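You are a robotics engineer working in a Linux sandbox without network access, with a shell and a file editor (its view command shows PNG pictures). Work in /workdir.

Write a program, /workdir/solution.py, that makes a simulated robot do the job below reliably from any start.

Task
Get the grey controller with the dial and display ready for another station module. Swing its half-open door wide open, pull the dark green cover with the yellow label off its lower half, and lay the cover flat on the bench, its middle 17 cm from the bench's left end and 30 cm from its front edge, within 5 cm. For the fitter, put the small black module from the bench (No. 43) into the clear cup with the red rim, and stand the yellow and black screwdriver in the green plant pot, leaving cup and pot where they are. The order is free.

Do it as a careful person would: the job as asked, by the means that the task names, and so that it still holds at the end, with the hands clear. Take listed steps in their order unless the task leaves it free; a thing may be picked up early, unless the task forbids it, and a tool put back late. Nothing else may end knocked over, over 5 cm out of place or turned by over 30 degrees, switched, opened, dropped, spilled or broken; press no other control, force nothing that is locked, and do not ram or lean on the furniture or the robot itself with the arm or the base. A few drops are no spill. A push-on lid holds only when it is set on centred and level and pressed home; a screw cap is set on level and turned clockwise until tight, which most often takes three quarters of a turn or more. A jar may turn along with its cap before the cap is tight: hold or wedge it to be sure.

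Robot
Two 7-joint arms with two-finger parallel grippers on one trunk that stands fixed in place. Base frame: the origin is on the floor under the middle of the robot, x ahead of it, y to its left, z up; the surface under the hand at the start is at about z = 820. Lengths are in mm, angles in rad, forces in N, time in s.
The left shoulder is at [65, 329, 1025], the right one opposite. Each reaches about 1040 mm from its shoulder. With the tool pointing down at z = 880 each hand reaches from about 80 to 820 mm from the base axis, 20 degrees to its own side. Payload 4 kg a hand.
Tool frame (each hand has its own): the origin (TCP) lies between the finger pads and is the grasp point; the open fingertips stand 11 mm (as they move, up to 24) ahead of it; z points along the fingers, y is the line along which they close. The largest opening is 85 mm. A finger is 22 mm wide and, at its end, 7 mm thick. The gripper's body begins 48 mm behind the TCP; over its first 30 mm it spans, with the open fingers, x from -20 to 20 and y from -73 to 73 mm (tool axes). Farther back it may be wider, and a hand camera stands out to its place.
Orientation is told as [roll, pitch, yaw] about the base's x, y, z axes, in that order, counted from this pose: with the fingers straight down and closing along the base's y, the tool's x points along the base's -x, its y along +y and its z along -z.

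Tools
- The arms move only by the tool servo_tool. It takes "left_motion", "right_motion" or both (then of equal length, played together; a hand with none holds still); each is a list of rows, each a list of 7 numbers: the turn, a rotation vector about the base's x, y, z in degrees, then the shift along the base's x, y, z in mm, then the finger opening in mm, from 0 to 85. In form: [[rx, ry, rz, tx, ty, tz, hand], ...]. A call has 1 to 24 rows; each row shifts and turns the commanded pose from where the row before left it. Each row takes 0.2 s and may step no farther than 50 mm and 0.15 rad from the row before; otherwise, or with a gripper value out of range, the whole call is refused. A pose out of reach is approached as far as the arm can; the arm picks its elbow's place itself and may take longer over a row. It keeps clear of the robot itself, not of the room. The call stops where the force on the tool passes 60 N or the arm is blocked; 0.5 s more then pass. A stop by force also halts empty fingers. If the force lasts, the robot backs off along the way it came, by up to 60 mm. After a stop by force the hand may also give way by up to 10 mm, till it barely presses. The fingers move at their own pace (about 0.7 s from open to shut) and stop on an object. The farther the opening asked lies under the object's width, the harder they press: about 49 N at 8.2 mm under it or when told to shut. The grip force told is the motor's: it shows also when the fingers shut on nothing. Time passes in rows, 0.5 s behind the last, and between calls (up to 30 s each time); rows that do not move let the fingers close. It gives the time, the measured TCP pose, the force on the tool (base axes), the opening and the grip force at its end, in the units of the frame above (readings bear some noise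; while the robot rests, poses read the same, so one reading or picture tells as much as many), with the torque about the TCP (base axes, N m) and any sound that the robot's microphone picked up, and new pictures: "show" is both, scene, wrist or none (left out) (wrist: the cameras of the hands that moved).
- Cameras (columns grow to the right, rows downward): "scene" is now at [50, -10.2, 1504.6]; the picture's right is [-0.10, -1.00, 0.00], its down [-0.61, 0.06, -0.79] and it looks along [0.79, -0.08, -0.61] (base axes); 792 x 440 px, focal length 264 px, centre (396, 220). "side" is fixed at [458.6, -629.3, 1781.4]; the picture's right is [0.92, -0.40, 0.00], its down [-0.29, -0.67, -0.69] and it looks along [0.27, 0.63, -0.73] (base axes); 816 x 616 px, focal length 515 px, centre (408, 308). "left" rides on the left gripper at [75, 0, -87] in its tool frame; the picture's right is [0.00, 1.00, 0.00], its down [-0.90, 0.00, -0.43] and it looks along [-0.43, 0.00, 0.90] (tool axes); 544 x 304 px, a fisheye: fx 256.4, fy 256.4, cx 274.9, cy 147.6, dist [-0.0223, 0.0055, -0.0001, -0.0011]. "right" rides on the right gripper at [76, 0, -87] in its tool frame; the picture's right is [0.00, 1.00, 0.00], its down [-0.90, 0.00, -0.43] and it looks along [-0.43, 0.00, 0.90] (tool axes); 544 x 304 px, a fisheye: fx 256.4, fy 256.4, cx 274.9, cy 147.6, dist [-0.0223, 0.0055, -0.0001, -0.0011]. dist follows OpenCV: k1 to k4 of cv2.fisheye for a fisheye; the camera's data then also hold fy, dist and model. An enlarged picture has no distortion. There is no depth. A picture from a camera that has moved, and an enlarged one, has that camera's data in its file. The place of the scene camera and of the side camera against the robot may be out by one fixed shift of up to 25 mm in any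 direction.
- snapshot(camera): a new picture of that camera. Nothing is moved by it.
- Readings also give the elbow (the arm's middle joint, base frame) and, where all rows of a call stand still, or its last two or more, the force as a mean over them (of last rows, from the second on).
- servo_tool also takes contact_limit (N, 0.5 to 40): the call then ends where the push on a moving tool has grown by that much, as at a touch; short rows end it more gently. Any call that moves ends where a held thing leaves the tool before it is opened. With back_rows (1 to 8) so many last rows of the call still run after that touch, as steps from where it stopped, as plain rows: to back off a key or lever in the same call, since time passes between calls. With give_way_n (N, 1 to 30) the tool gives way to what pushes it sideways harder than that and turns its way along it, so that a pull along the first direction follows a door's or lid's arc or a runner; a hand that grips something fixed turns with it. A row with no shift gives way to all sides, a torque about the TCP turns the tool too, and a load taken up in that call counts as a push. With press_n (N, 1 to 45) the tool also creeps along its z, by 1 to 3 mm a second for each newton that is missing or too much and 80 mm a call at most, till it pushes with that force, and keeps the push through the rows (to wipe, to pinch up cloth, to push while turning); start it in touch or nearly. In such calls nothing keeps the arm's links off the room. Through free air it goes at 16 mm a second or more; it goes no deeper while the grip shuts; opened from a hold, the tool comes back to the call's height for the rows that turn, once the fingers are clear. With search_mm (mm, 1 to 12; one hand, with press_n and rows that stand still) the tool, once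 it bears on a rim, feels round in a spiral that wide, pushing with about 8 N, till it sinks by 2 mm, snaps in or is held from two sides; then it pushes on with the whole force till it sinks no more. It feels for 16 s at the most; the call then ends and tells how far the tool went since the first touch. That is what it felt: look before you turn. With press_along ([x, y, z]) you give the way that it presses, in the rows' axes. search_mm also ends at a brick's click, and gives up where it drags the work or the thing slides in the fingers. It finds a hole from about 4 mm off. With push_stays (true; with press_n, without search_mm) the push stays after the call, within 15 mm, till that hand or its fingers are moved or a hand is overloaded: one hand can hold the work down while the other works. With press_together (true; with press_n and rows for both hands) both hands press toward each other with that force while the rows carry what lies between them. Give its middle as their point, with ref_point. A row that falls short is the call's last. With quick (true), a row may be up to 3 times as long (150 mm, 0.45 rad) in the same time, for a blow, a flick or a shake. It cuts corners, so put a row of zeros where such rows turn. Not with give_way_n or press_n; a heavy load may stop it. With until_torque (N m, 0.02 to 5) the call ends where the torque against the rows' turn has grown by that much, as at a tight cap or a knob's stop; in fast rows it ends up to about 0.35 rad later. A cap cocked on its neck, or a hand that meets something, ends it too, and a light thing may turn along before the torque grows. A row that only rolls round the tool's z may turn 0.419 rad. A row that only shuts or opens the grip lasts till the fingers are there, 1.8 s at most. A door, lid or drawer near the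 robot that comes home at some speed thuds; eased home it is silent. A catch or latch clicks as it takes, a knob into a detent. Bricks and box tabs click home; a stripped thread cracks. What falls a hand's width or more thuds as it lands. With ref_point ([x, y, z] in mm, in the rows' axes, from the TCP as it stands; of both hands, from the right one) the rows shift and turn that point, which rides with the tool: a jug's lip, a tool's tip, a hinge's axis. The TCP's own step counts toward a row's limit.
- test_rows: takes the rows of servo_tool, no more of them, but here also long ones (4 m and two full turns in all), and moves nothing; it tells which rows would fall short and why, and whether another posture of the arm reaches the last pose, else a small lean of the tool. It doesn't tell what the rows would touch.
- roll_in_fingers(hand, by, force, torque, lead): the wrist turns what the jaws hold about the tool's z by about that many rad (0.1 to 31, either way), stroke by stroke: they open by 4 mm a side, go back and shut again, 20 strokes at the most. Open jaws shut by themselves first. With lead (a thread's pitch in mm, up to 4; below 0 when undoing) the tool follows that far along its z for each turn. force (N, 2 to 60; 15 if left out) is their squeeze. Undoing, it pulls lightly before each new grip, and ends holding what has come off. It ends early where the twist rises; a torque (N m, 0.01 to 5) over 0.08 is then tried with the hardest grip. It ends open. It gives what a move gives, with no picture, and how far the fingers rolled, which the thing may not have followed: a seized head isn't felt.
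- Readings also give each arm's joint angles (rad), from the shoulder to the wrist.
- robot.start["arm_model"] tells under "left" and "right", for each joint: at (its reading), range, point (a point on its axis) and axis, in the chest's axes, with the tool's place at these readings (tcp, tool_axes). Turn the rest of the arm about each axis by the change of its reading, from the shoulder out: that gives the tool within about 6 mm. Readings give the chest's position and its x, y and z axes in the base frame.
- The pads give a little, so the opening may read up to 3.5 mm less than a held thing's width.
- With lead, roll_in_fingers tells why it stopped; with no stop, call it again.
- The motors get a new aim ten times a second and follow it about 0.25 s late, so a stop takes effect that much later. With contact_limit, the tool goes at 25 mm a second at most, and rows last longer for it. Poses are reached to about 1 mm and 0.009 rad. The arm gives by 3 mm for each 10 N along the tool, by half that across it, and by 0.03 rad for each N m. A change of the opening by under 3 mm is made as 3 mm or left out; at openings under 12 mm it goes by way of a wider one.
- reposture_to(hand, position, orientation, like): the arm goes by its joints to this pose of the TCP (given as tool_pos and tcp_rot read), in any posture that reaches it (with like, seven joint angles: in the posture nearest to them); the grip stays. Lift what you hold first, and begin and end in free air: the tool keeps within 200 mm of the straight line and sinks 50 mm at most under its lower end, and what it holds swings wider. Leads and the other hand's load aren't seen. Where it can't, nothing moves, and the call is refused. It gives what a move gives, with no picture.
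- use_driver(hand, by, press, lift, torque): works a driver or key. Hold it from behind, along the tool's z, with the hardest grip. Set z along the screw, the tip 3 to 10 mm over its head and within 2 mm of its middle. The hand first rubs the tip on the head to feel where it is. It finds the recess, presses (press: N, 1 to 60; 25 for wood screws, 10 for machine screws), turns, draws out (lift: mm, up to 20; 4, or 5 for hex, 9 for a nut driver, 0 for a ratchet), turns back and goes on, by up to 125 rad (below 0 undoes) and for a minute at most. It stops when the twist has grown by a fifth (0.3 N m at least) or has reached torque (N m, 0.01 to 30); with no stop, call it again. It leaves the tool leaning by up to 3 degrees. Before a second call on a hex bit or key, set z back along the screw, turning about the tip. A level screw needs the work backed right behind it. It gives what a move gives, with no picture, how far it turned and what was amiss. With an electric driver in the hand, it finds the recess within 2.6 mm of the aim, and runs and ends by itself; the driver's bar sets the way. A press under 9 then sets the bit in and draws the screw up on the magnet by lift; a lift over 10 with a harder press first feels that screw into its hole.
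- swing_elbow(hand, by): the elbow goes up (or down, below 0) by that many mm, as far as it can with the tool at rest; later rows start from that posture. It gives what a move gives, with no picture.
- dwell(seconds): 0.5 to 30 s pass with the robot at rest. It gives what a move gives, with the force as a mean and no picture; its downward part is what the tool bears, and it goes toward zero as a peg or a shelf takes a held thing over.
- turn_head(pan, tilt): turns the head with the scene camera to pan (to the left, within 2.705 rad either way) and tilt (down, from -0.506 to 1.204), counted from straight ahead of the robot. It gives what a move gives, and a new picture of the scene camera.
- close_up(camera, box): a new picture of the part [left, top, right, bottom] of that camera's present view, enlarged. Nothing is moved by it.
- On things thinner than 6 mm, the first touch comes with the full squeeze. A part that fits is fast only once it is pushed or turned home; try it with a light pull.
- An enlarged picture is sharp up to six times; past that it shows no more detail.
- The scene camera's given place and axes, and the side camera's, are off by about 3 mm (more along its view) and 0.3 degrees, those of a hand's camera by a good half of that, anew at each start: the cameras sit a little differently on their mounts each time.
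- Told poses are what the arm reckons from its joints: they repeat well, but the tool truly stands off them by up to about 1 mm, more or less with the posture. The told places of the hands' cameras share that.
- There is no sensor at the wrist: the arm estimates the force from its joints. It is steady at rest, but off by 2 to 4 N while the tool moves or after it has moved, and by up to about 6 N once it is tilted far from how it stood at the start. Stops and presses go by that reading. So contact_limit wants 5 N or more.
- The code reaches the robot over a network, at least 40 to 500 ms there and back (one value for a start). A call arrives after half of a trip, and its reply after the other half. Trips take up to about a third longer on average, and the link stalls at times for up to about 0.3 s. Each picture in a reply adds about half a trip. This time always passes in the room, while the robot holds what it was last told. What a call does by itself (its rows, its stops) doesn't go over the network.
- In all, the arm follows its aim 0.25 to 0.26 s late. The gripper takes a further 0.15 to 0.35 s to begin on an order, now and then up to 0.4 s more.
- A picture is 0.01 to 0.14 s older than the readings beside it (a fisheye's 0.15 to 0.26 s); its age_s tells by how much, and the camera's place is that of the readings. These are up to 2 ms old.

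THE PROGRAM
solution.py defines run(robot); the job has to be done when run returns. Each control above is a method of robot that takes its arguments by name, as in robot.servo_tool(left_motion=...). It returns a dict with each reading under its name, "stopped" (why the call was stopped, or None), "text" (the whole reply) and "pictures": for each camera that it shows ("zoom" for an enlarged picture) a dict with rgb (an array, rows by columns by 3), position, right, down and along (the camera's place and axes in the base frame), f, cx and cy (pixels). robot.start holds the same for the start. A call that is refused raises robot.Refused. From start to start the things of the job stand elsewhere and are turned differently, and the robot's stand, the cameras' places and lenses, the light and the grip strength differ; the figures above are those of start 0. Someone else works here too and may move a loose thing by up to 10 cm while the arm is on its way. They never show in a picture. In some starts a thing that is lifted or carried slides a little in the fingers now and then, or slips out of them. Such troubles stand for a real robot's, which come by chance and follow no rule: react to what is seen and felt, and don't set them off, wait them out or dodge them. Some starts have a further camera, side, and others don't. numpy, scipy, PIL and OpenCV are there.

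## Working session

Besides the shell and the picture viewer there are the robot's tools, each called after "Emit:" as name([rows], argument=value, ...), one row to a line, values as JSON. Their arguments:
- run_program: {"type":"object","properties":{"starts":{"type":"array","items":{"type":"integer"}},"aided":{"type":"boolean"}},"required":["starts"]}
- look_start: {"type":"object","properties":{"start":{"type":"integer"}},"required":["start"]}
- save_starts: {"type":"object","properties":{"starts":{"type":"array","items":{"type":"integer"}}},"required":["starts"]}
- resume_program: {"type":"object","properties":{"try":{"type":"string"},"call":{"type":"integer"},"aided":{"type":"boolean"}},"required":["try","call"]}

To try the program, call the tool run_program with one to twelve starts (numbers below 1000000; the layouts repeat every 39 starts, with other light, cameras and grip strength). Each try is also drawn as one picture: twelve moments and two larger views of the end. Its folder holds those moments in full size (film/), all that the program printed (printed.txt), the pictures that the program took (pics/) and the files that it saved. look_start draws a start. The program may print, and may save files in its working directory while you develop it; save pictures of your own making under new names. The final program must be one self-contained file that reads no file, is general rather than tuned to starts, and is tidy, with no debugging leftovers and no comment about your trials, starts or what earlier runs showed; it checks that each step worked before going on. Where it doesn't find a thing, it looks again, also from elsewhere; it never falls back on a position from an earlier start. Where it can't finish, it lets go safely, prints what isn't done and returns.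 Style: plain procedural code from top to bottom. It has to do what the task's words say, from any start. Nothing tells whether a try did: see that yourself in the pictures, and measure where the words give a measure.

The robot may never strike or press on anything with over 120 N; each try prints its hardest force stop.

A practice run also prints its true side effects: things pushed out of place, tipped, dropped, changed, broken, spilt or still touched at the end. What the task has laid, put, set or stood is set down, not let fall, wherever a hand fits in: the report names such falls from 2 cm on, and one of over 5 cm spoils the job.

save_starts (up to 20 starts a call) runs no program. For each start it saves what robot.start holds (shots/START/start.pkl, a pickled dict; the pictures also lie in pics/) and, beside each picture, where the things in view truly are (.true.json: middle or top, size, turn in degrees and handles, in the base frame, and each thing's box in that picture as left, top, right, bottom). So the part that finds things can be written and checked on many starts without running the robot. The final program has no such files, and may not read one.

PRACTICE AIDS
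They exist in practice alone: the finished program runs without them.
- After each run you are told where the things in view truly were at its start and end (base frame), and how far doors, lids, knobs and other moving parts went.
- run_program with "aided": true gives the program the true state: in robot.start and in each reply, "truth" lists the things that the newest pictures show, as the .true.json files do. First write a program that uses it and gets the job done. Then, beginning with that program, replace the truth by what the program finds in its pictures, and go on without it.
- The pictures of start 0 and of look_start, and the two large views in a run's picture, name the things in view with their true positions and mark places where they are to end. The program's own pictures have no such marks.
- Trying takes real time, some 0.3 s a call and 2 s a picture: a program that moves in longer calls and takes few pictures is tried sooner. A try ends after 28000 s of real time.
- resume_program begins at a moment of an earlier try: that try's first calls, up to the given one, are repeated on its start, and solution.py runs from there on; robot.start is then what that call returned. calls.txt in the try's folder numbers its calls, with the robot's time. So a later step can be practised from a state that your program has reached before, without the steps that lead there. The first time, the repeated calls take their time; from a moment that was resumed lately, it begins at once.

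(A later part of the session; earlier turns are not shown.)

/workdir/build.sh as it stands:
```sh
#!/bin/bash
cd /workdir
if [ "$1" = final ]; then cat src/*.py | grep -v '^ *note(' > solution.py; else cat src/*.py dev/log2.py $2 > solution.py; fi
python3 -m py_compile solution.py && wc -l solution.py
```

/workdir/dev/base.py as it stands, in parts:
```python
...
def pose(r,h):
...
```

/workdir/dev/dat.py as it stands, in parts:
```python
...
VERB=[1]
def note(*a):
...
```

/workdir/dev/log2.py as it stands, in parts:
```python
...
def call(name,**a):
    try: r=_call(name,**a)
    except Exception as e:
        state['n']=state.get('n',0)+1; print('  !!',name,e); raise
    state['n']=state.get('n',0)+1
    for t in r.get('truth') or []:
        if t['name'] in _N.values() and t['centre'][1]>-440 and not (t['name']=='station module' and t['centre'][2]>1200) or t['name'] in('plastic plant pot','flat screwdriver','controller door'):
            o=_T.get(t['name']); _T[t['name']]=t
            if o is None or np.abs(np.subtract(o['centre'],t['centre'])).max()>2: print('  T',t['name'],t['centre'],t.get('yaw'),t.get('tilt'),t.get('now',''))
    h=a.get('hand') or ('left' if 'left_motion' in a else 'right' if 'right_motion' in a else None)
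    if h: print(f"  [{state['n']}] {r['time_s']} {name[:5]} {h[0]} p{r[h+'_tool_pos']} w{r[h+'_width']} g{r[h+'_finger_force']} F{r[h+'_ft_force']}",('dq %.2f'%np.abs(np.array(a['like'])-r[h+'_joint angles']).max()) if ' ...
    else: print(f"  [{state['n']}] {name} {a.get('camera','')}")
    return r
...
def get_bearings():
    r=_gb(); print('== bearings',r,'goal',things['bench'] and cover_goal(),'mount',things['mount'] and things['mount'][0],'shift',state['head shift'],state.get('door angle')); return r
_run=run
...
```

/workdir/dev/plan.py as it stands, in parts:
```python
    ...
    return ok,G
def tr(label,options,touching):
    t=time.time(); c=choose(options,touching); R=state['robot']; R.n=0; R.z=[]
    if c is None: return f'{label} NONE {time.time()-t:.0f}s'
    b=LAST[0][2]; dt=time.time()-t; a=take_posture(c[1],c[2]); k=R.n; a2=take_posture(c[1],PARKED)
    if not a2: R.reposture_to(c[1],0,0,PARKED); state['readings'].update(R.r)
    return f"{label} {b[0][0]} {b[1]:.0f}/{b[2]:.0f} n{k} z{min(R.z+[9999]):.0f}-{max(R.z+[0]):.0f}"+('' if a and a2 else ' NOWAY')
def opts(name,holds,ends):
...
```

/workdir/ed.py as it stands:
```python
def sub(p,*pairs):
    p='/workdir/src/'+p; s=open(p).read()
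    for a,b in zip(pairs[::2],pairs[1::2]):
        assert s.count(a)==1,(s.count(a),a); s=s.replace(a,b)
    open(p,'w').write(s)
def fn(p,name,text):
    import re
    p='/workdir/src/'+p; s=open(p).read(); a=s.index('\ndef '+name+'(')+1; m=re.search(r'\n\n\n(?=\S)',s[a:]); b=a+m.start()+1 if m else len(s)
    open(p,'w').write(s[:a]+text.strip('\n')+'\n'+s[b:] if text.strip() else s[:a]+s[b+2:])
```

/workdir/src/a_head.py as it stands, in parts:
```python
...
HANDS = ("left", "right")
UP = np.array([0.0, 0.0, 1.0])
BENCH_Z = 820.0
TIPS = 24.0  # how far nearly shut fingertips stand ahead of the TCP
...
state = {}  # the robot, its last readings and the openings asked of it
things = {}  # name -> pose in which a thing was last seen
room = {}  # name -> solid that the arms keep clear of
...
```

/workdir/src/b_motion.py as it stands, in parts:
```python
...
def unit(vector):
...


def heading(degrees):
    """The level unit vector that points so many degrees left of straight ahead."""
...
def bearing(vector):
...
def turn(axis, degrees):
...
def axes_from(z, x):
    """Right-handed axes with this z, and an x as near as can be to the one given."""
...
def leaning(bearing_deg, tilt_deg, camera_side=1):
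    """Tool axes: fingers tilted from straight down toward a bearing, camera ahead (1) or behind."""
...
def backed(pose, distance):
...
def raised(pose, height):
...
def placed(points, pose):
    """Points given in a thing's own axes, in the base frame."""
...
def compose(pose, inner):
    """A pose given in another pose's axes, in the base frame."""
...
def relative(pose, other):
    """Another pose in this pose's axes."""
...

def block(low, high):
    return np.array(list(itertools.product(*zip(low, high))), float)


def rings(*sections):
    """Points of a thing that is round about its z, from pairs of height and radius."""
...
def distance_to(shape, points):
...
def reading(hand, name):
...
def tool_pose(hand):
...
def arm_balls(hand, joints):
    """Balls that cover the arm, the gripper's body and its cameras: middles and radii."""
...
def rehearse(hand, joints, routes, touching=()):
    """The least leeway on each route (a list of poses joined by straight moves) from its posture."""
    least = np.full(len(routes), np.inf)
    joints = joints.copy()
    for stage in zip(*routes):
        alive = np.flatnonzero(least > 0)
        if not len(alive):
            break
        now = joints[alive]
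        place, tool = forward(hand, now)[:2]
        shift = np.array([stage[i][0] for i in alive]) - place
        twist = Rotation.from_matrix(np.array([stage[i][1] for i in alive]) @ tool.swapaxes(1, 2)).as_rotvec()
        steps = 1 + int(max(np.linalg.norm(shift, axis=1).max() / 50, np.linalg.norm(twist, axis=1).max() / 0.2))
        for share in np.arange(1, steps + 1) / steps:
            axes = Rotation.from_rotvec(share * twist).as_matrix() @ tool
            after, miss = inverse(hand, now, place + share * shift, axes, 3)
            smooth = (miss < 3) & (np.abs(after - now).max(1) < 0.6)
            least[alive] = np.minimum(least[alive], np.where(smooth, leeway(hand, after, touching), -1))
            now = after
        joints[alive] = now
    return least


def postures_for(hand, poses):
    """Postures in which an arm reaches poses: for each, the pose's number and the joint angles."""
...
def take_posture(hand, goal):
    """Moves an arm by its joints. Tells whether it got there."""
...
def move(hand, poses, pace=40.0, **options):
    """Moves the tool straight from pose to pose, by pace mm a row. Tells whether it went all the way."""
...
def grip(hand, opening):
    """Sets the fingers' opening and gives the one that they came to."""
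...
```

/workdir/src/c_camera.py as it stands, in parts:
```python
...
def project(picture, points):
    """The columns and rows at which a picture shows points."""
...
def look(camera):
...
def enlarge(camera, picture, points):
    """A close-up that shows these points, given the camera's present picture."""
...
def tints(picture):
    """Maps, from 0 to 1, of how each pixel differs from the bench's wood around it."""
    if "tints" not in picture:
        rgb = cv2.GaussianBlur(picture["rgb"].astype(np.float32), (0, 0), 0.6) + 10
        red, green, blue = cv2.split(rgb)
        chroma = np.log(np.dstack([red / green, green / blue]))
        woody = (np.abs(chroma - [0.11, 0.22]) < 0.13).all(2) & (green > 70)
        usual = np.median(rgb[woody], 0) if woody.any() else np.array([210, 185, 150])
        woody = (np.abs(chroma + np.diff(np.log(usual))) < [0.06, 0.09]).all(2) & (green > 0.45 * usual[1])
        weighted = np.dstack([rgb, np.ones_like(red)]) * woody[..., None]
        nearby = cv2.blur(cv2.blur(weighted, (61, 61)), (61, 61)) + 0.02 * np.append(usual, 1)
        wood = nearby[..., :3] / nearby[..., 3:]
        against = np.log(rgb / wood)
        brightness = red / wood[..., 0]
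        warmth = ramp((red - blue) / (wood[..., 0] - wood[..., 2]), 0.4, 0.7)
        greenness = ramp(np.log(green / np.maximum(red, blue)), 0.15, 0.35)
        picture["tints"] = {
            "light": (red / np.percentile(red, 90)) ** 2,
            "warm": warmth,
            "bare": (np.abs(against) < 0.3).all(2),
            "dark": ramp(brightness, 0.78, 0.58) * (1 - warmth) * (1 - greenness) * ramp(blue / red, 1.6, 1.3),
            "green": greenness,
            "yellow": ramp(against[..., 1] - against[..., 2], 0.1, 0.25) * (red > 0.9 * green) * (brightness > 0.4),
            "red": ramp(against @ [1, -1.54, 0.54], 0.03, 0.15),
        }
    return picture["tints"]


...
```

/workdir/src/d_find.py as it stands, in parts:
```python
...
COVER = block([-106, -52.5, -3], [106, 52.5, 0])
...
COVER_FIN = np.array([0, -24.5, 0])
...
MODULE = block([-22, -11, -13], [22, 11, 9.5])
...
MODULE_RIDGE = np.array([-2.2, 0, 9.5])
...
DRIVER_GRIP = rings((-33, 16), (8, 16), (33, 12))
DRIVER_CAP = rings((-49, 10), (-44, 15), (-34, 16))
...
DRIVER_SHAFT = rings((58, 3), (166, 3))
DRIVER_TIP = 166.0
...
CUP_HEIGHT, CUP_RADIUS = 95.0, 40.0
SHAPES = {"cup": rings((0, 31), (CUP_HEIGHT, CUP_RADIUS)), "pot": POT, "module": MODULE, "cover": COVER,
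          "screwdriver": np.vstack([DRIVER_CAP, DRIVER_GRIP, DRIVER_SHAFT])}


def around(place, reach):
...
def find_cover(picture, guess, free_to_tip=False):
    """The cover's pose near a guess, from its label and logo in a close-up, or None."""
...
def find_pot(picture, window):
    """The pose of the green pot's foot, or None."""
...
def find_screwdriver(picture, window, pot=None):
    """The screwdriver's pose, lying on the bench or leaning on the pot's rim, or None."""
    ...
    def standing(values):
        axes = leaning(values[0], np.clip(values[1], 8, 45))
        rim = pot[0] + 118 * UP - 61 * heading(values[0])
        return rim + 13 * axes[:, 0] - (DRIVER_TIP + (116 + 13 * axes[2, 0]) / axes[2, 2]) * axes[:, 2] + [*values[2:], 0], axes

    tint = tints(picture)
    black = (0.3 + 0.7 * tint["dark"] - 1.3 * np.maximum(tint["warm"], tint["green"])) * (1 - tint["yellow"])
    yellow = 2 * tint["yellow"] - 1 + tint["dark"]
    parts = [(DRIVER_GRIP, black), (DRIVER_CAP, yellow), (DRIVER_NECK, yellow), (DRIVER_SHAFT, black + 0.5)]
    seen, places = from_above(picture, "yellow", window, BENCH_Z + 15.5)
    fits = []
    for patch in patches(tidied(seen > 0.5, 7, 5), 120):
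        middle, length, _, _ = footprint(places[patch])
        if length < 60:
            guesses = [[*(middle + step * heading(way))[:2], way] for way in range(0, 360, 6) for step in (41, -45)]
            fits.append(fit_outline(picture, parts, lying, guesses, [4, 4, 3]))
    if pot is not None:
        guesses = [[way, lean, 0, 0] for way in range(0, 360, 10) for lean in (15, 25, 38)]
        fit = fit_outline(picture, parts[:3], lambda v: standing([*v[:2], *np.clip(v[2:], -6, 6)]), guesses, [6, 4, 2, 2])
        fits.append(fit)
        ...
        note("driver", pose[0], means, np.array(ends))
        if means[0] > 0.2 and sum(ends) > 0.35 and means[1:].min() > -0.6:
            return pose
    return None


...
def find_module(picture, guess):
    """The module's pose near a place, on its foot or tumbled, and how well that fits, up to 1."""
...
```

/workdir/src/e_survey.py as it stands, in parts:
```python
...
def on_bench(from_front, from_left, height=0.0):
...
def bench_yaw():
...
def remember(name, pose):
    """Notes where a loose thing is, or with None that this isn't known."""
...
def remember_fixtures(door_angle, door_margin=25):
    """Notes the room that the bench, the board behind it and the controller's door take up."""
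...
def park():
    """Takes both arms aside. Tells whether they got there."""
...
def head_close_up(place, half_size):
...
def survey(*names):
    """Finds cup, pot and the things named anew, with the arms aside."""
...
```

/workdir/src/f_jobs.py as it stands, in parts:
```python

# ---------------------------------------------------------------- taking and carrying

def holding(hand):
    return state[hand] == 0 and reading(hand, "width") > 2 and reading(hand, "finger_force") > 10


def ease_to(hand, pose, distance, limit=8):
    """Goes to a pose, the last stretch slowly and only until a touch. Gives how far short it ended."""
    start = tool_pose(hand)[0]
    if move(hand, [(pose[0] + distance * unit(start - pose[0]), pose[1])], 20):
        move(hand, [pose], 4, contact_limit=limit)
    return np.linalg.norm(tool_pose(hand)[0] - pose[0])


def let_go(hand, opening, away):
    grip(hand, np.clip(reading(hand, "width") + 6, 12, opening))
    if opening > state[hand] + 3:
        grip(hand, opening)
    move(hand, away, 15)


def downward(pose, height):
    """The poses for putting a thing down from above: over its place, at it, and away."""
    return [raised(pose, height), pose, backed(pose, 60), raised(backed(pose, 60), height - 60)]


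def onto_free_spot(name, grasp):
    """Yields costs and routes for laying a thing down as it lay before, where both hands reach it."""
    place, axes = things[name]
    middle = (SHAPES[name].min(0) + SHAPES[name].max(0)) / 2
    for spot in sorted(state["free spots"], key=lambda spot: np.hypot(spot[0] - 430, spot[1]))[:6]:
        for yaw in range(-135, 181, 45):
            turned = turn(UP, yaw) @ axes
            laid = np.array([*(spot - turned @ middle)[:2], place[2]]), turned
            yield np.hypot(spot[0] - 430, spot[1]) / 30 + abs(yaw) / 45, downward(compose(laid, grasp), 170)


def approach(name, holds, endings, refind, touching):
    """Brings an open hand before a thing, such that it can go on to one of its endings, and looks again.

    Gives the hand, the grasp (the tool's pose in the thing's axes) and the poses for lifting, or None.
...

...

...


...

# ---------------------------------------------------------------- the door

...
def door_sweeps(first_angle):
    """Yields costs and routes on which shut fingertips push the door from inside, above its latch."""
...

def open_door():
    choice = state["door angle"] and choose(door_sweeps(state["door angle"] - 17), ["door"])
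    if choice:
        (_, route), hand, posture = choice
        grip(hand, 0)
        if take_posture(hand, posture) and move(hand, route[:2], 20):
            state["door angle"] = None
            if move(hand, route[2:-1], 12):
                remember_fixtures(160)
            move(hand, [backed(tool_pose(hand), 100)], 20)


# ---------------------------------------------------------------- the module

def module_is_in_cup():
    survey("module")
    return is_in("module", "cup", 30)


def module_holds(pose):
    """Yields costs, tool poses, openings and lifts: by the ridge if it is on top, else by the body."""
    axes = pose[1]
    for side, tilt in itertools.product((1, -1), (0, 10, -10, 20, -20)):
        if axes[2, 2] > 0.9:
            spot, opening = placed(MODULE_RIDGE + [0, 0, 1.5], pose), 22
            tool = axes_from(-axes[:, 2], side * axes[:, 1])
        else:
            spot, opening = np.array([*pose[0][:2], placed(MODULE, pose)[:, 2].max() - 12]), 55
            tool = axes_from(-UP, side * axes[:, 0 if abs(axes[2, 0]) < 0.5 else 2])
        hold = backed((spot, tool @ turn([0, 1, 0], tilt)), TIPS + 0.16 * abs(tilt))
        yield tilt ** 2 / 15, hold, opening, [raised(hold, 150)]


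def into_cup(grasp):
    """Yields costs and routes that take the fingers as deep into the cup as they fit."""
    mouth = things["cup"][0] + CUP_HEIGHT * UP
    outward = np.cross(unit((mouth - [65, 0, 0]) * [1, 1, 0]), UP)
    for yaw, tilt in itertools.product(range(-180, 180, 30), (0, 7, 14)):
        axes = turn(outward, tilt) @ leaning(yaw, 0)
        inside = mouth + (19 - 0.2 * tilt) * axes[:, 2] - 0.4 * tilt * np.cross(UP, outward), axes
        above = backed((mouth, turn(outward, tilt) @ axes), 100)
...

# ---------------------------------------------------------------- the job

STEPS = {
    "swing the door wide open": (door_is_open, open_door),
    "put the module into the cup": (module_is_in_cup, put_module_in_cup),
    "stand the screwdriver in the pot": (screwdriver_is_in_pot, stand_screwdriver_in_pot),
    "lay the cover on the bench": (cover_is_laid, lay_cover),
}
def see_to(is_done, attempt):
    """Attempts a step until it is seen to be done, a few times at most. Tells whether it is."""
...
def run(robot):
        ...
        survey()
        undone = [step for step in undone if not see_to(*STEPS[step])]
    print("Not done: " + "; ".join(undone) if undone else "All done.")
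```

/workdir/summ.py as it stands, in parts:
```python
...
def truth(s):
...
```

View /workdir/pics/v1.png

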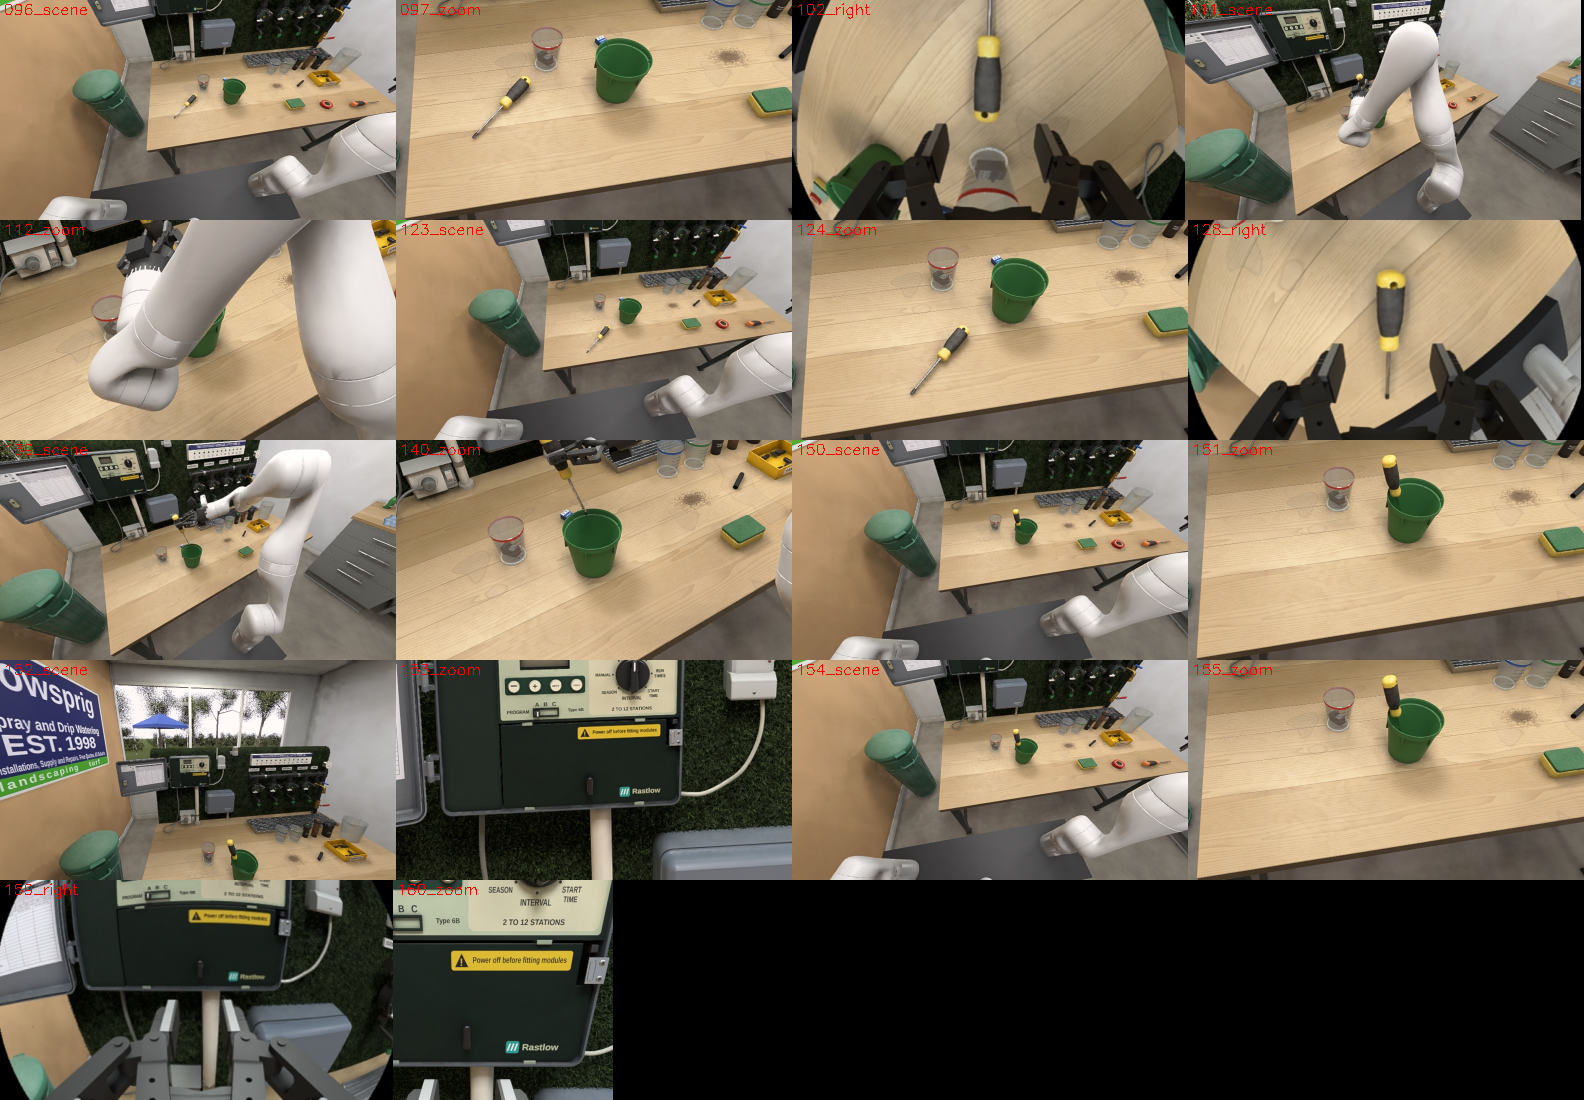

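```bash
cd /workdir; python3 - <<'E'
from ed import *
sub('d_find.py','''(DRIVER_SHAFT, black + 0.5)]''','''(DRIVER_SHAFT, 3 - 4 * tint["bare"])]''',
'''        if length < 60:
            guesses = [[*(middle + step * heading(way))[:2], way] for way in range(0, 360, 6) for step in (41, -45)]
''','''        for to_grip in (41, -45) if length < 60 else ():
            guesses = [[*(middle + to_grip * heading(way))[:2], way] for way in range(0, 360, 3)]
''','means[1:].min() > -0.6','means[1:3].min() > -0.6')
sub('c_camera.py','''"bare": (np.abs(against) < 0.3).all(2),''','''"bare": (np.abs(against) < 0.3).all(2) & ((warmth > 0.5) | (brightness > 0.95)),''')
sub('b_motion.py','''from its posture."""
    least''','''from its posture,
    and the postures at their ends."""
    least''','''        joints[alive] = now
    return least
''','''        joints[alive] = now
    return least, joints
''')
fn('b_motion.py','choose','''
def hides(hand, joints, place):
    """Whether an arm in these postures keeps the head from seeing a place."""
    balls, radii = arm_balls(hand, joints)
    sight = unit(state["robot"].start["pictures"]["scene"]["position"] - place)
    return (np.linalg.norm(np.cross(balls - place, sight), axis=2) - radii).min(1) < 45


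def choose(options, touching=(), busy_hand=None, watched=None):
    """Picks, from tuples that begin with a cost and a route, the best that an arm can follow.

    Gives the tuple, the hand and its first posture, or None. A busy hand goes on from where it is.
    """
    options = sorted(options, key=lambda option: option[0])
    best, least_cost = None, np.inf
    for first in range(0, len(options), 50):
        batch = options[first:first + 50]
        if batch[0][0] + 12 > least_cost:
            break
        for hand in [busy_hand] if busy_hand else HANDS:
            now = reading(hand, "joint angles")
            if busy_hand:
                numbers, postures = np.arange(len(batch)), np.tile(now, (len(batch), 1))
            else:
                numbers, postures = postures_for(hand, [option[1][0] for option in batch])
            if not len(numbers):
                continue
            gaps, last_postures = rehearse(hand, postures, [batch[number][1] for number in numbers], touching)
            bend = (postures * np.sign(now))[:, [1, 5]].min(1)
            costs = np.array([option[0] for option in batch])[numbers] + np.where(gaps > 0, 200 / gaps.clip(1, 40), np.inf)
            costs += np.linalg.norm(postures - now, axis=1) + 20 * np.clip(0.5 - bend, 0, 0.6)
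            if watched is not None:
                costs += 15 * hides(hand, last_postures, watched)
            if costs.min() < least_cost:
                best, least_cost = (batch[numbers[costs.argmin()]], hand, postures[costs.argmin()]), costs.min()
    note("choose", len(options), best and (best[1], round(best[0][0], 1), round(least_cost, 1), best[2]))
    return best
''')
fn('e_survey.py','reach','''
def reach(options, touching=(), watched=None):
    """Brings an arm to the start of the best of some routes. Gives that option and the hand, or None."""
    options = list(options)
    for _ in range(3):
        choice = choose(options, touching, watched=watched)
        if choice is None:
            break
        option, hand, posture = choice
        start = option[1][0]
        take_posture(hand, posture)
        if np.linalg.norm(tool_pose(hand)[0] - start[0]) < 150 and choose([option], touching, hand):
            if is_near(tool_pose(hand), start, 3, 2) or move(hand, [start]):
                return option, hand
        options = [other for other in options if not is_near(other[1][0], start, 1, 1)]
        park()
    return None
''')
sub('b_motion.py','''def block(low, high):''','''def is_near(pose, other, distance, degrees):
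    cosine = (np.sum(pose[1] * other[1]) - 1) / 2
    return np.linalg.norm(pose[0] - other[0]) < distance and cosine > np.cos(np.radians(degrees))


def block(low, high):''')
fn('f_jobs.py','approach','''
def clearance(name, points):
    """How far points of a thing are, seen from above, from the other loose things."""
    others = [shape for other, shape in room.items() if other in SHAPES and other != name]
    return min((distance_to(shape, points * [1, 1, 0] + shape[0] * UP).min() for shape in others), default=np.inf)


def low_lift(name, hold, toward, height):
    """Poses that lift a thing a little, take it toward a place as far as the way is clear, and raise it there."""
    points = np.vstack([placed(SHAPES[name], things[name]), placed(block([-20, -50, -70], [20, 50, 0]), hold)])
    step = (toward - hold[0]) * [1, 1, 0] / 30
    least = min(35, clearance(name, points))
    count = next((count for count in range(30) if clearance(name, points + (count + 1) * step) < least), 30)
    there = hold[0] + count * step, hold[1]
    return [raised(hold, 35), raised(there, 35), raised(there, height)]


def approach(name, holds, endings, refind, touching, watched=None):
    """Brings an open hand before a thing, such that it can go on to one of the endings, and looks again.

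    Gives the hand and the grasp (the tool's pose in the thing's axes), or None.
    """
    def options(endings):
        return [(cost + more, [backed(hold, 110), hold, *lift, *ending], opening)
                for cost, hold, opening, lift in holds() for more, ending in endings(relative(things[name], hold))]

    there = reach(options(endings), touching, watched)
    if there is None:
        return None
    (_, route, opening), hand = there
    grasp = relative(things[name], route[1])
    grip(hand, opening)
    for _ in range(3):
        before, hold = things[name], compose(things[name], grasp)
        if not choose([(0, [backed(hold, 60), hold])], touching, hand) or not move(hand, [backed(hold, 60)], 20):
            break
        seen = refind(hand, before)
        if seen is None or not is_near(seen, before, 50, 25):
            break
        remember(name, seen)
        if is_near(seen, before, 10, 6):
            return hand, grasp
    move(hand, [backed(tool_pose(hand), 70)], 20)
    return None
''')
fn('f_jobs.py','pick_up','''
def pick_up(name, hand, grasp, widths):
    """Takes a thing just off the bench. Tells whether the hand has it."""
    opening, hold = state[hand], compose(things[name], grasp)
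    if ease_to(hand, hold, 30) < 5 and widths[0] < grip(hand, 0) < widths[1]:
        del room[name]
        return move(hand, [raised(hold, 35)], 12) and holding(hand)
    let_go(hand, opening, [backed(hold, 110)])
    return False
''')
E
sed -n '/^def carry_to/,/^def put_aside/p' src/f_jobs.py | head -3
```

```text
def carry_to(vessel, finder, hand, endings, touching=()):
    """Brings what a hand holds over the cup or pot, and checks its place. Gives the rest of the route, or None."""
    for _ in range(3):
```

```bash
cd /workdir; python3 - <<'E'
s=open('src/f_jobs.py').read()
door=s[s.index('# ---------------------------------------------------------------- the door'):s.index('def open_door')]
new='''

# ---------------------------------------------------------------- taking and carrying
# A hold is the tool's pose when it takes a thing; a grasp is that pose in the thing's own axes.

def holding(hand):
    return state[hand] == 0 and reading(hand, "width") > 2 and reading(hand, "finger_force") > 10


def ease_to(hand, pose, distance, limit=8):
    """Goes to a pose, the last stretch slowly and only until a touch. Gives how far short it ended."""
    way = tool_pose(hand)[0] - pose[0]
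    if np.linalg.norm(way) < distance + 5 or move(hand, [(pose[0] + distance * unit(way), pose[1])], 25):
        move(hand, [pose], 4, contact_limit=limit)
    return np.linalg.norm(tool_pose(hand)[0] - pose[0])


def let_go(hand, opening, away):
    grip(hand, np.clip(reading(hand, "width") + 6, 12, opening))
    if opening > state[hand] + 3:
        grip(hand, opening)
    move(hand, away, 15)


def downward(pose):
    """The poses for putting a thing down from above: over its place, at it, and away."""
    return [raised(pose, 45), pose, backed(pose, 60), raised(backed(pose, 60), 110)]


def neighbours(name, points):
    """For each other loose thing, its top's height and how far points are from it, seen from above."""
    return [(shape[0][2] + shape[1][2], distance_to(shape, points * [1, 1, 0] + shape[0] * UP))
            for other, shape in room.items() if other in SHAPES and other != name]


def carry_route(name, grasp, start, goal):
    """Poses that take a held thing over a goal: low as far as the way is clear, then above what stands there."""
    load = np.vstack([(SHAPES[name] - grasp[0]) @ grasp[1], block([-20, -50, -70], [20, 50, 0])])
    halfway = Rotation.from_matrix([start[1], goal[1]]).mean().as_matrix()
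    outline = np.vstack([scale * load @ axes.T for axes in (start[1], halfway, goal[1]) for scale in (1, 0.6)])
    places = np.linspace(start[0], goal[0], 25) * [1, 1, 0]
    clear, height = len(places) - 1, goal[0][2]
    for top, distances in neighbours(name, places[:, None] + outline):
        blocked = distances.min(1) < 35
        if blocked.any():
            clear = min(clear, max(blocked.argmax() - 1, 0))
            height = max(height, top + 20 - outline[:, 2].min())
    return [(places[clear] + min(start[0][2], height) * UP, start[1]), (places[clear] + height * UP, start[1]),
            (places[-1] + height * UP, goal[1])]


def deliver(name, hand, grasp, endings, touching=(), watched=None):
    """Carries a thing to the start of the best of some endings. Gives that ending, or None."""
    options = [(cost, carry_route(name, grasp, tool_pose(hand), ending[0]) + ending) for cost, ending in endings]
    choice = holding(hand) and choose(options, touching, hand, watched)
    if choice and move(hand, choice[0][1][:4], 30) and holding(hand):
        return choice[0][1][3:]
    return None


def deliver_to(vessel, finder, name, hand, grasp, endings, touching=()):
    """Carries a thing over the cup or pot and looks whether that is still there. Gives the ending, or None."""
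    for _ in range(3):
        before = things[vessel][0]
        ending = deliver(name, hand, grasp, endings(grasp), touching, before + 60 * UP)
        if ending is None:
            break
        window = around(before, 200)
        seen = vessel == "cup" and finder(look(hand), window) or finder(head_close_up(before + 60 * UP, 150), window)
        if seen is None:
            break
        remember(vessel, seen)
        if np.linalg.norm(seen[0] - before) < 18:
            return [(place + seen[0] - before, axes) for place, axes in ending]
    return None


def onto_free_spot(name, grasp):
    """Yields costs and endings that lay a thing down as it lay before, where both hands reach it."""
    place, axes = things[name]
    middle = (SHAPES[name].min(0) + SHAPES[name].max(0)) / 2
    for spot in sorted(state["free spots"], key=lambda spot: np.hypot(spot[0] - 430, spot[1]))[:12:2]:
        for yaw in range(-135, 181, 45):
            turned = turn(UP, yaw) @ axes
            laid = np.array([*(spot - turned @ middle)[:2], place[2]]), turned
            yield np.hypot(spot[0] - 430, spot[1]) / 30 + abs(yaw) / 45, downward(compose(laid, grasp))


def approach(name, holds, endings, refind, touching=(), watched=None):
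    """Brings an open hand before a thing and looks again, such that it can go on to one of the endings
    or else to where the other hand can take over. Gives the hand and the grasp, or None."""
    def options(endings):
        for cost, hold, opening, lift in holds(things[name]):
            grasp = relative(things[name], hold)
            for more, ending in endings(grasp):
                way = carry_route(name, grasp, lift[-1], ending[0])
                yield cost + more, [backed(hold, 110), hold, *lift, *way, *ending], opening, lift

    touching = [name, *touching]
    there = reach(options(endings), touching, watched)
    if there is None and things[name][0][2] < BENCH_Z + 40:
        there = reach(options(lambda grasp: onto_free_spot(name, grasp)), [name])
    if there is None:
        return None
    (_, route, opening, lift), hand = there
    grasp = relative(things[name], route[1])
    grip(hand, opening)
    for _ in range(3):
        before, hold = things[name], compose(things[name], grasp)
        if not choose([(0, [backed(hold, 60), hold])], touching, hand) or not move(hand, [backed(hold, 60)], 20):
            break
        seen = refind(hand, before)
        if seen is None or not is_near(seen, before, 50, 25):
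            break
        remember(name, seen)
        if is_near(seen, before, 10, 6):
            return hand, grasp, lift
    move(hand, [backed(tool_pose(hand), 70)], 20)
    return None


def pick_up(name, hand, grasp, widths):
    """Takes a thing just off the bench. Tells whether the hand has it."""
    opening, hold = state[hand], compose(things[name], grasp)
    if move(hand, [backed(hold, 35)], 15) and ease_to(hand, hold, 35) < 5 and widths[0] < grip(hand, 0) < widths[1]:
        del room[name]
        if move(hand, [raised(hold, 35)], 12) and holding(hand):
            return True
    let_go(hand, opening, [backed(hold, 130)])
    return False


def put_aside(name, hand, grasp):
    """Sets a thing that is still in the hand back on the bench."""
    if holding(hand):
        back = downward(compose(things[name], grasp))
        ending = deliver(name, hand, grasp, [*onto_free_spot(name, grasp), (20, back)])
        if ending is None and holding(hand) and move(hand, carry_route(name, grasp, tool_pose(hand), back[0]), 20):
            ending = back
        if ending:
            ease_to(hand, raised(ending[1], -2), 45)
            let_go(hand, reading(hand, "width") + 20, ending[2:])


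def is_in(name, vessel, radius):
    """Whether a thing and its vessel were found, the thing's middle near the vessel's axis."""
    return bool(things[name] and things[vessel]) and np.linalg.norm((room[name][0] - things[vessel][0])[:2]) < radius


'''+door+'''def open_door():
    there = state["door angle"] and reach(door_sweeps(state["door angle"] - 17), ["door"])
    if there:
        (_, route), hand = there
        grip(hand, 0)
        state["door angle"] = None
        if move(hand, route[1:-1], 12):
            remember_fixtures(160)
        move(hand, [backed(tool_pose(hand), 100)], 20)


# ---------------------------------------------------------------- the module

def module_is_in_cup():
    survey("module")
    return is_in("module", "cup", 30)


def module_holds(pose):
    """Yields costs, holds, openings and lifts: by the ridge if that is on top, else by the body."""
    axes = pose[1]
    for side, tilt in itertools.product((1, -1), (0, 10, -10, 20, -20, 30, -30)):
        if axes[2, 2] > 0.9:
            spot, opening = placed(MODULE_RIDGE + [0, 0, 1.5], pose), 22
            tool = axes_from(-axes[:, 2], side * axes[:, 1])
        else:
            spot, opening = np.array([*pose[0][:2], placed(MODULE, pose)[:, 2].max() - 12]), 55
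            tool = axes_from(-UP, side * axes[:, 0 if abs(axes[2, 0]) < 0.5 else 2])
        hold = backed((spot, tool @ turn([0, 1, 0], tilt)), TIPS + 0.16 * abs(tilt))
        yield tilt ** 2 / 15, hold, opening, [raised(hold, 35)]


def into_cup(grasp):
    """Yields costs and endings that take the fingers as deep into the cup as they fit."""
    mouth = things["cup"][0] + CUP_HEIGHT * UP
    outward = heading(bearing(mouth))
    for yaw, tilt in itertools.product(range(-180, 180, 30), (0, 7, 14)):
        tilted = turn(np.cross(outward, UP), tilt)
        axes = tilted @ leaning(yaw, 0)
        inside = mouth + (19 - 0.2 * tilt) * axes[:, 2] - 0.4 * tilt * outward, axes
        yield tilt ** 2 / 15, [backed((mouth, tilted @ axes), 100), backed(inside, 80), inside]


def refind_module(hand, pose):
    seen, fit = find_module(enlarge(hand, look(hand), placed(2.5 * MODULE, pose)), pose[0])
    return seen if fit > 0.1 else None


def put_module_in_cup():
    start = things["module"] and things["cup"] and approach("module", module_holds, into_cup, refind_module, ["cup"])
    if not start:
        return
    hand, grasp, _ = start
    if pick_up("module", hand, grasp, (2, 8) if state[hand] < 30 else (15, 42)):
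        ending = deliver_to("cup", find_cup, "module", hand, grasp, into_cup, ["cup"])
        if ending and move(hand, ending[1:2], 15):
            if ease_to(hand, ending[2], 80, limit=6) < 15:
                let_go(hand, max(12, reading(hand, "width") + 6), [])
            move(hand, ending[1::-1], 12)
        put_aside("module", hand, grasp)


# ---------------------------------------------------------------- the screwdriver

def screwdriver_is_in_pot():
    survey("screwdriver")
    return is_in("screwdriver", "pot", 65) and things["screwdriver"][1][2, 2] < -0.7


def screwdriver_holds(pose):
    """Yields costs, holds, openings and lifts for taking the lying screwdriver by its grip."""
    for side, tilt in itertools.product((1, -1), (0, 15, 30, -15, -30)):
        clear_of_bench = (14 - 11 * abs(np.sin(np.radians(tilt)))) / np.cos(np.radians(tilt))
        hold = backed((pose[0], leaning(bearing(pose[1][:, 2]), tilt, side)), TIPS - clear_of_bench)
        yield abs(tilt - 5) / 8, hold, 62, [raised(hold, 35)]


def into_pot(grasp):
    """Yields costs and endings that set the tip on the pot's floor, the handle leaning toward its rim."""
    for way, roll in itertools.product(range(0, 360, 30), (0, 90, 180, 270)):
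        axes = leaning(way, 22) @ turn(UP, roll)
        tip = things["pot"][0] + 4 * heading(way) + 2 * UP
        inside = compose(backed((tip, axes), DRIVER_TIP), grasp)
        fingers = inside[1][:, 2]
        if fingers[0] > -0.6 and fingers[2] < 0.2:
            away = backed(inside, 75)
            yield 2 * (roll % 180 > 0) + 1 - fingers[0], [raised(inside, 145), inside, away, raised(away, 80)]


def refind_screwdriver(hand, pose):
    return find_screwdriver(look(hand), around(pose[0], 100))


def stand_screwdriver_in_pot():
    start = things["screwdriver"] and things["pot"] and approach(
        "screwdriver", screwdriver_holds, into_pot, refind_screwdriver, watched=things["pot"][0] + 60 * UP)
    if not start:
        return
    hand, grasp, _ = start
    if pick_up("screwdriver", hand, grasp, (25, 40)):
        ending = deliver_to("pot", find_pot, "screwdriver", hand, grasp, into_pot)
        if ending:
            if ease_to(hand, raised(ending[1], -8), 55, limit=6) < 35:
                let_go(hand, 70, ending[2:])
            else:
                move(hand, ending[:1], 15)
        put_aside("screwdriver", hand, grasp)


# ---------------------------------------------------------------- the cover

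def cover_goal():
    return on_bench(300, 170, 3), turn(UP, bench_yaw() - 90)


def cover_is_laid():
    park()
    mount = things["mount"]
    if find_cover(head_close_up(mount[0], 100), mount) is not None:
        survey()
        remember("cover", mount)
        return False
    survey("cover")
    return bool(things["cover"]) and np.linalg.norm(things["cover"][0] - cover_goal()[0]) < 40


def cover_holds(pose):
    """Yields costs, holds, openings and lifts for taking the cover by its fin and bringing it level."""
    fin, axes = placed(COVER_FIN, pose), axes_from(-pose[1][:, 2], pose[1][:, 1])
    if pose[1][2, 2] < 0.5:
        hold = backed((fin, axes), TIPS + 1.5)
        for back in (150, 230, 310):
            level = backed(hold, back)[0] - 80 * UP, leaning(bench_yaw(), 0)
            yield back / 50, hold, 30, [backed(hold, 50), level]
    else:
        for roll, tilt in itertools.product((0, 180), (0, 20, -20, 35, -35)):
            hold = backed((fin, axes @ turn(UP, roll) @ turn([0, 1, 0], tilt)), TIPS + 1.5 + 0.2 * abs(tilt))
            yield roll / 30 + abs(tilt) / 5, hold, 40, [raised(hold, 35)]


def onto_goal(grasp):
    """Yields costs and endings that lay the cover at its goal, a little aside if that is clearer of things."""
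    place, axes = cover_goal()
    for shift, yaw in itertools.product([np.zeros(3), *rings((0, 14), (0, 28))[::5]], range(-180, 180, 15)):
        laid = place + shift, turn(UP, yaw) @ axes
        gap = min((distances.min() for _, distances in neighbours("cover", placed(SHAPES["cover"], laid))), default=np.inf)
        if gap > 0:
            askew = min(abs(yaw), 200 - abs(yaw))
            yield askew / 15 + np.linalg.norm(shift) / 2 + 2 * max(20 - gap, 0), downward(compose(laid, grasp))


def refind_cover(hand, pose):
    seen = find_cover(enlarge(hand, look(hand), placed(COVER * [0.8, 1.3, 1] + [30, 0, 0], pose)), pose)
    label_is_hidden = tool_pose(hand)[1][:, 0] @ pose[1][:, 1] < 0.95
    return seen or (pose if label_is_hidden else None)


def lay_cover():
    start = things["cover"] and approach("cover", cover_holds, onto_goal, refind_cover, ["board"])
    if not start:
        return
    hand, grasp, lift = start
    hold, outward = compose(things["cover"], grasp), things["cover"][1][:, 2]
    if move(hand, [backed(hold, 30)], 15) and ease_to(hand, backed(hold, -8), 40, limit=6) < 16:
        move(hand, [backed(tool_pose(hand), 1.5)], 5)
        hold = tool_pose(hand)
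        if 2 < grip(hand, 0) < 9 and move(hand, [(hold[0] + 25 * outward, hold[1])], 5) and holding(hand):
            del room["cover"]
            things["cover"] = cover_goal()
            ending = move(hand, lift, 45) and deliver("cover", hand, grasp, onto_goal(grasp))
            if ending:
                ease_to(hand, raised(ending[1], -2), 50, limit=20)
                let_go(hand, 30, ending[2:])
            put_aside("cover", hand, grasp)
            return
    let_go(hand, 30, [backed(hold, 110)])


'''+s[s.index('# ---------------------------------------------------------------- the job'):]
new=new.replace('''        undone = [step for step in undone if not see_to(*STEPS[step])]
''','''        for _ in range(2):  # the second round checks that later steps undid nothing
            undone = [step for step in STEPS if not see_to(*STEPS[step])]
''').replace("Gives the hand and the grasp, or None","Gives the hand, the grasp and the lift, or None")
open('src/f_jobs.py','w').write(new)
from ed import *
sub('d_find.py','''"module": MODULE, "cover": COVER,
          "screwdriver": np.vstack([DRIVER_CAP, DRIVER_GRIP, DRIVER_SHAFT])}''','''"module": MODULE,
          "cover": np.linspace(COVER[[1, 3, 7, 5]], COVER[[3, 7, 5, 1]], 8, endpoint=False).reshape(-1, 3),
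          "screwdriver": rings((-45, 16), (0, 16), (55, 13), (110, 3), (DRIVER_TIP, 3))[::5]}''')
s=open('dev/log2.py').read()
s=s.replace("cover_goal(),","cover_goal()[0],")
s=s.replace("    else: print(f\"  [{state","""    if h and holding(h):
        for k in ('module','screwdriver','cover'):
            t=_T.get(_N[k])
            if t and k not in room and np.linalg.norm(tool_pose(h)[0]-t['centre'])<90: print('  INHAND',k,((t['centre']-tool_pose(h)[0])@tool_pose(h)[1]).round())
    if not h: print(f\"  [{state""")
s+='''import pickle as _pk
def _dump(f):
    def g(p,*a,**k):
        r=f(p,*a,**k); state['dn']=state.get('dn',0)+1
        _pk.dump(dict(p={x:v for x,v in p.items() if x!='tints'},a=a,k=k,r=r,T=dict(_T),things=dict(things)),open(f"{f.__name__}_{state['n']:03}_{state['dn']:03}.pkl",'wb')); return r
    return g
for _n in 'find_bench find_cover find_laid_cover find_door find_cup find_pot find_screwdriver guess_modules find_module'.split(): globals()[_n]=_dump(globals()[_n])
'''
open('dev/log2.py','w').write(s)
s=open('dev/plan.py').read()
s=s.replace("hold, *lift, *ending]","hold, *lift, *carry_route(name,relative(pose,hold),lift[-1],ending[0]), *ending]").replace("def tr(label,options,touching):\n    t=time.time(); c=choose(options,touching)","TT=[time.time()]\ndef tr(label,options,touching):\n    t=TT[0]; c=choose(options,touching,watched=things['pot'][0]+60*UP if label=='sd' else None); TT[0]=time.time()").replace("z{min(R.z+[9999]):.0f}-{max(R.z+[0]):.0f}","{dt:.0f}s")
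open('dev/plan.py','w').write(s)
E
./build.sh dev; cd dev;export OMP_NUM_THREADS=1; (python3 -W ignore plan.py 0 "range(0,20)" > /tmp/p1.txt 2>&1 & python3 -W ignore plan.py 0 "range(20,39)" > /tmp/p2.txt 2>&1; wait); cat /tmp/p1.txt /tmp/p2.txt | sed 's/\[.*\]//; s/ n[0-5] / /g; s/ [0-3]s//g'
```

```text
1290 solution.py
0   look r 2/10 | door l 3/11 | mod r 0/7 | sd r 1/10 | cov NONE 9s
1   look r 2/14 | door l 2/12 | mod l 0/7 | sd l 2/12 | cov r 7/22
2   look l 0/9 | door l 4/13 | mod l 0/7 | sd r 2/14 | cov r 6/28 5s
3   look l 0/8 n10 | door l 2/10 | mod l 0/7 | sd r 1/13 | cov NONE 6s
4   look l 1/13 | door l 2/10 | mod r 3/11 | sd r 3/16 | cov NONE 9s
5   look l 0/9 | door l 4/13 | mod l 0/7 | sd r 1/11 | cov r 7/30 4s
6   look l 0/9 | door l 2/11 | mod r 0/7 | sd r 2/11 | cov l 6/29 7s
7   look l 0/9 n7 | door l 4/13 | mod l 0/7 | sd r 1/10 | cov r 6/28 6s
8   look l 0/9 | door l 4/13 | mod l 0/7 | sd r 2/14 | cov r 6/28 5s
9   look l 0/8 | door l 2/10 | mod r 7/14 | sd r 1/11 | cov NONE 9s
10   look l 0/9 | door l 4/13 | mod l 3/10 | sd r 2/13 | cov r 6/28 6s
11   look l 0/9 | door l 4/13 | mod l 0/7 | sd l 1/10 | cov r 6/28 6s
12   look l 0/9 | door l 4/13 | mod r 0/7 | sd l 4/18 | cov r 6/28 6s
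13   look l 0/8 | door l 2/10 | mod r 10/18 | sd r 2/10 | cov NONE 10s
14   look l 0/8 | door l 2/10 | mod l 0/7 | sd r 2/13 | cov NONE 10s
15   look r 2/14 | door l 2/12 | mod r 0/7 | sd l 3/18 | cov r 6/20
16   look l 0/9 | door l 4/13 | mod r 0/8 | sd l 2/13 | cov r 6/28 5s
17   look l 0/9 | door l 2/11 | mod l 3/11 | sd r 1/12 | cov l 6/29 7s
18   look l 0/8 | door l 4/14 | mod l 3/10 | sd r 3/26 4s | cov l 6/22
19   look l 0/9 n11 | door l 4/13 n7 | mod r 3/10 | sd r 4/13 | cov r 6/28 5s
20   look l 0/9 | door l 4/13 | mod l 0/7 | sd r 2/19 4s | cov r 6/28 5s
21   look r 2/14 | door l 2/11 | mod r 0/7 | sd r 2/15 | cov r 6/20
22   look l 0/9 | door l 4/13 | mod r 0/7 | sd r 3/21 4s | cov r 6/28 5s
23   look r 2/14 | door l 2/12 | mod r 0/7 | sd r 4/14 | cov r 6/20
24   look l 0/8 | door l 2/10 | mod r 10/20 4s | sd r 1/9 | cov NONE 9s
25   look l 0/8 | door l 2/11 | mod l 0/7 | sd r 1/9 | cov NONE 9s
26   look l 0/9 | door l 4/13 | mod l 0/7 | sd r 2/13 | cov r 6/28 6s
27   look l 0/8 | door l 2/10 | mod r 20/29 4s | sd r 3/17 | cov NONE 9s
28   look l 0/9 | door l 4/13 | mod r 0/7 | sd r 1/11 | cov r 6/28 5s
29   look l 1/10 | door l 2/14 | mod l 0/7 | sd r 2/12 | cov l 6/26 5s
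30   look l 0/9 | door l 2/11 | mod r 0/7 | sd r 4/16 | cov l 6/29 6s
31   look l 0/8 | door l 2/10 | mod l 13/32 5s | sd r 2/15 | cov NONE 9s
32   look l 1/13 | door l 2/10 | mod r 0/7 | sd r 1/9 | cov NONE 11s
33   look r 2/14 | door l 2/12 n9 | mod r 0/7 | sd r 2/14 | cov r 6/20
34   look l 0/9 | door l 4/13 | mod r 0/7 | sd r 1/10 | cov r 6/28 5s
35   look l 1/10 | door l 1/10 | mod l 3/10 | sd r 2/10 | cov NONE 9s
36   look l 0/9 | door l 2/11 | mod l 0/7 | sd r 1/10 | cov l 6/29 7s
37   look l 0/8 | door l 2/10 | mod l 0/7 | sd r 2/10 | cov NONE 9s
38   look l 0/9 | door l 2/11 | mod l 0/7 | sd l 2/11 | cov l 6/29 6s
```

```bash
cd /workdir/dev; cat > ts.py <<'E'
from dat import *
from summ import truth
VERB[0]=0
for n in range(40):
    S=pickle.load(open(f'/workdir/shots/{n}/start.pkl','rb')); p=S['pictures']['scene']; T=truth(n)
    p={k:np.array(v) if isinstance(v,list) else v for k,v in p.items()}
    piv=np.array(T['controller door']['pivot']); G=np.array([piv[0]-386,piv[1]-40,820.]); W=(np.array([G[0]-300,-680]),np.array([870,G[1]+185]))
    px=project(p,block([W[0][0]+30,-400,820],[800,G[1]+120,820])); lo=px.min(0).clip(0).astype(int); hi=px.max(0).astype(int)+20
    p=dict(p,rgb=cv2.resize(p['rgb'][lo[1]:hi[1],lo[0]:hi[0]],None,fx=2,fy=2),f=p['f']*2,cx=(p['cx']-lo[0])*2,cy=(p['cy']-lo[1])*2)
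    pot=find_pot(p,W); sd=find_screwdriver(p,W,pot); t=T['flat screwdriver']
    e=None if sd is None else (np.linalg.norm(placed([0,0,59],sd)-t['centre']).round(),round((bearing(sd[1][:,2])-t['yaw']+180)%360-180))
    if e is None or e[0]>30 or abs(e[1])>4: print(n,e,project(S['pictures']['scene'],np.array(t['handles'][0])))
E
python3 ts.py
```

```text
1 (np.float64(105.0), -179) [432.7 380.7]
6 (np.float64(117.0), 173) [338.7 377.4]
12 (np.float64(112.0), 173) [362.8 388.4]
17 (np.float64(98.0), 175) [375.9 373.9]
```

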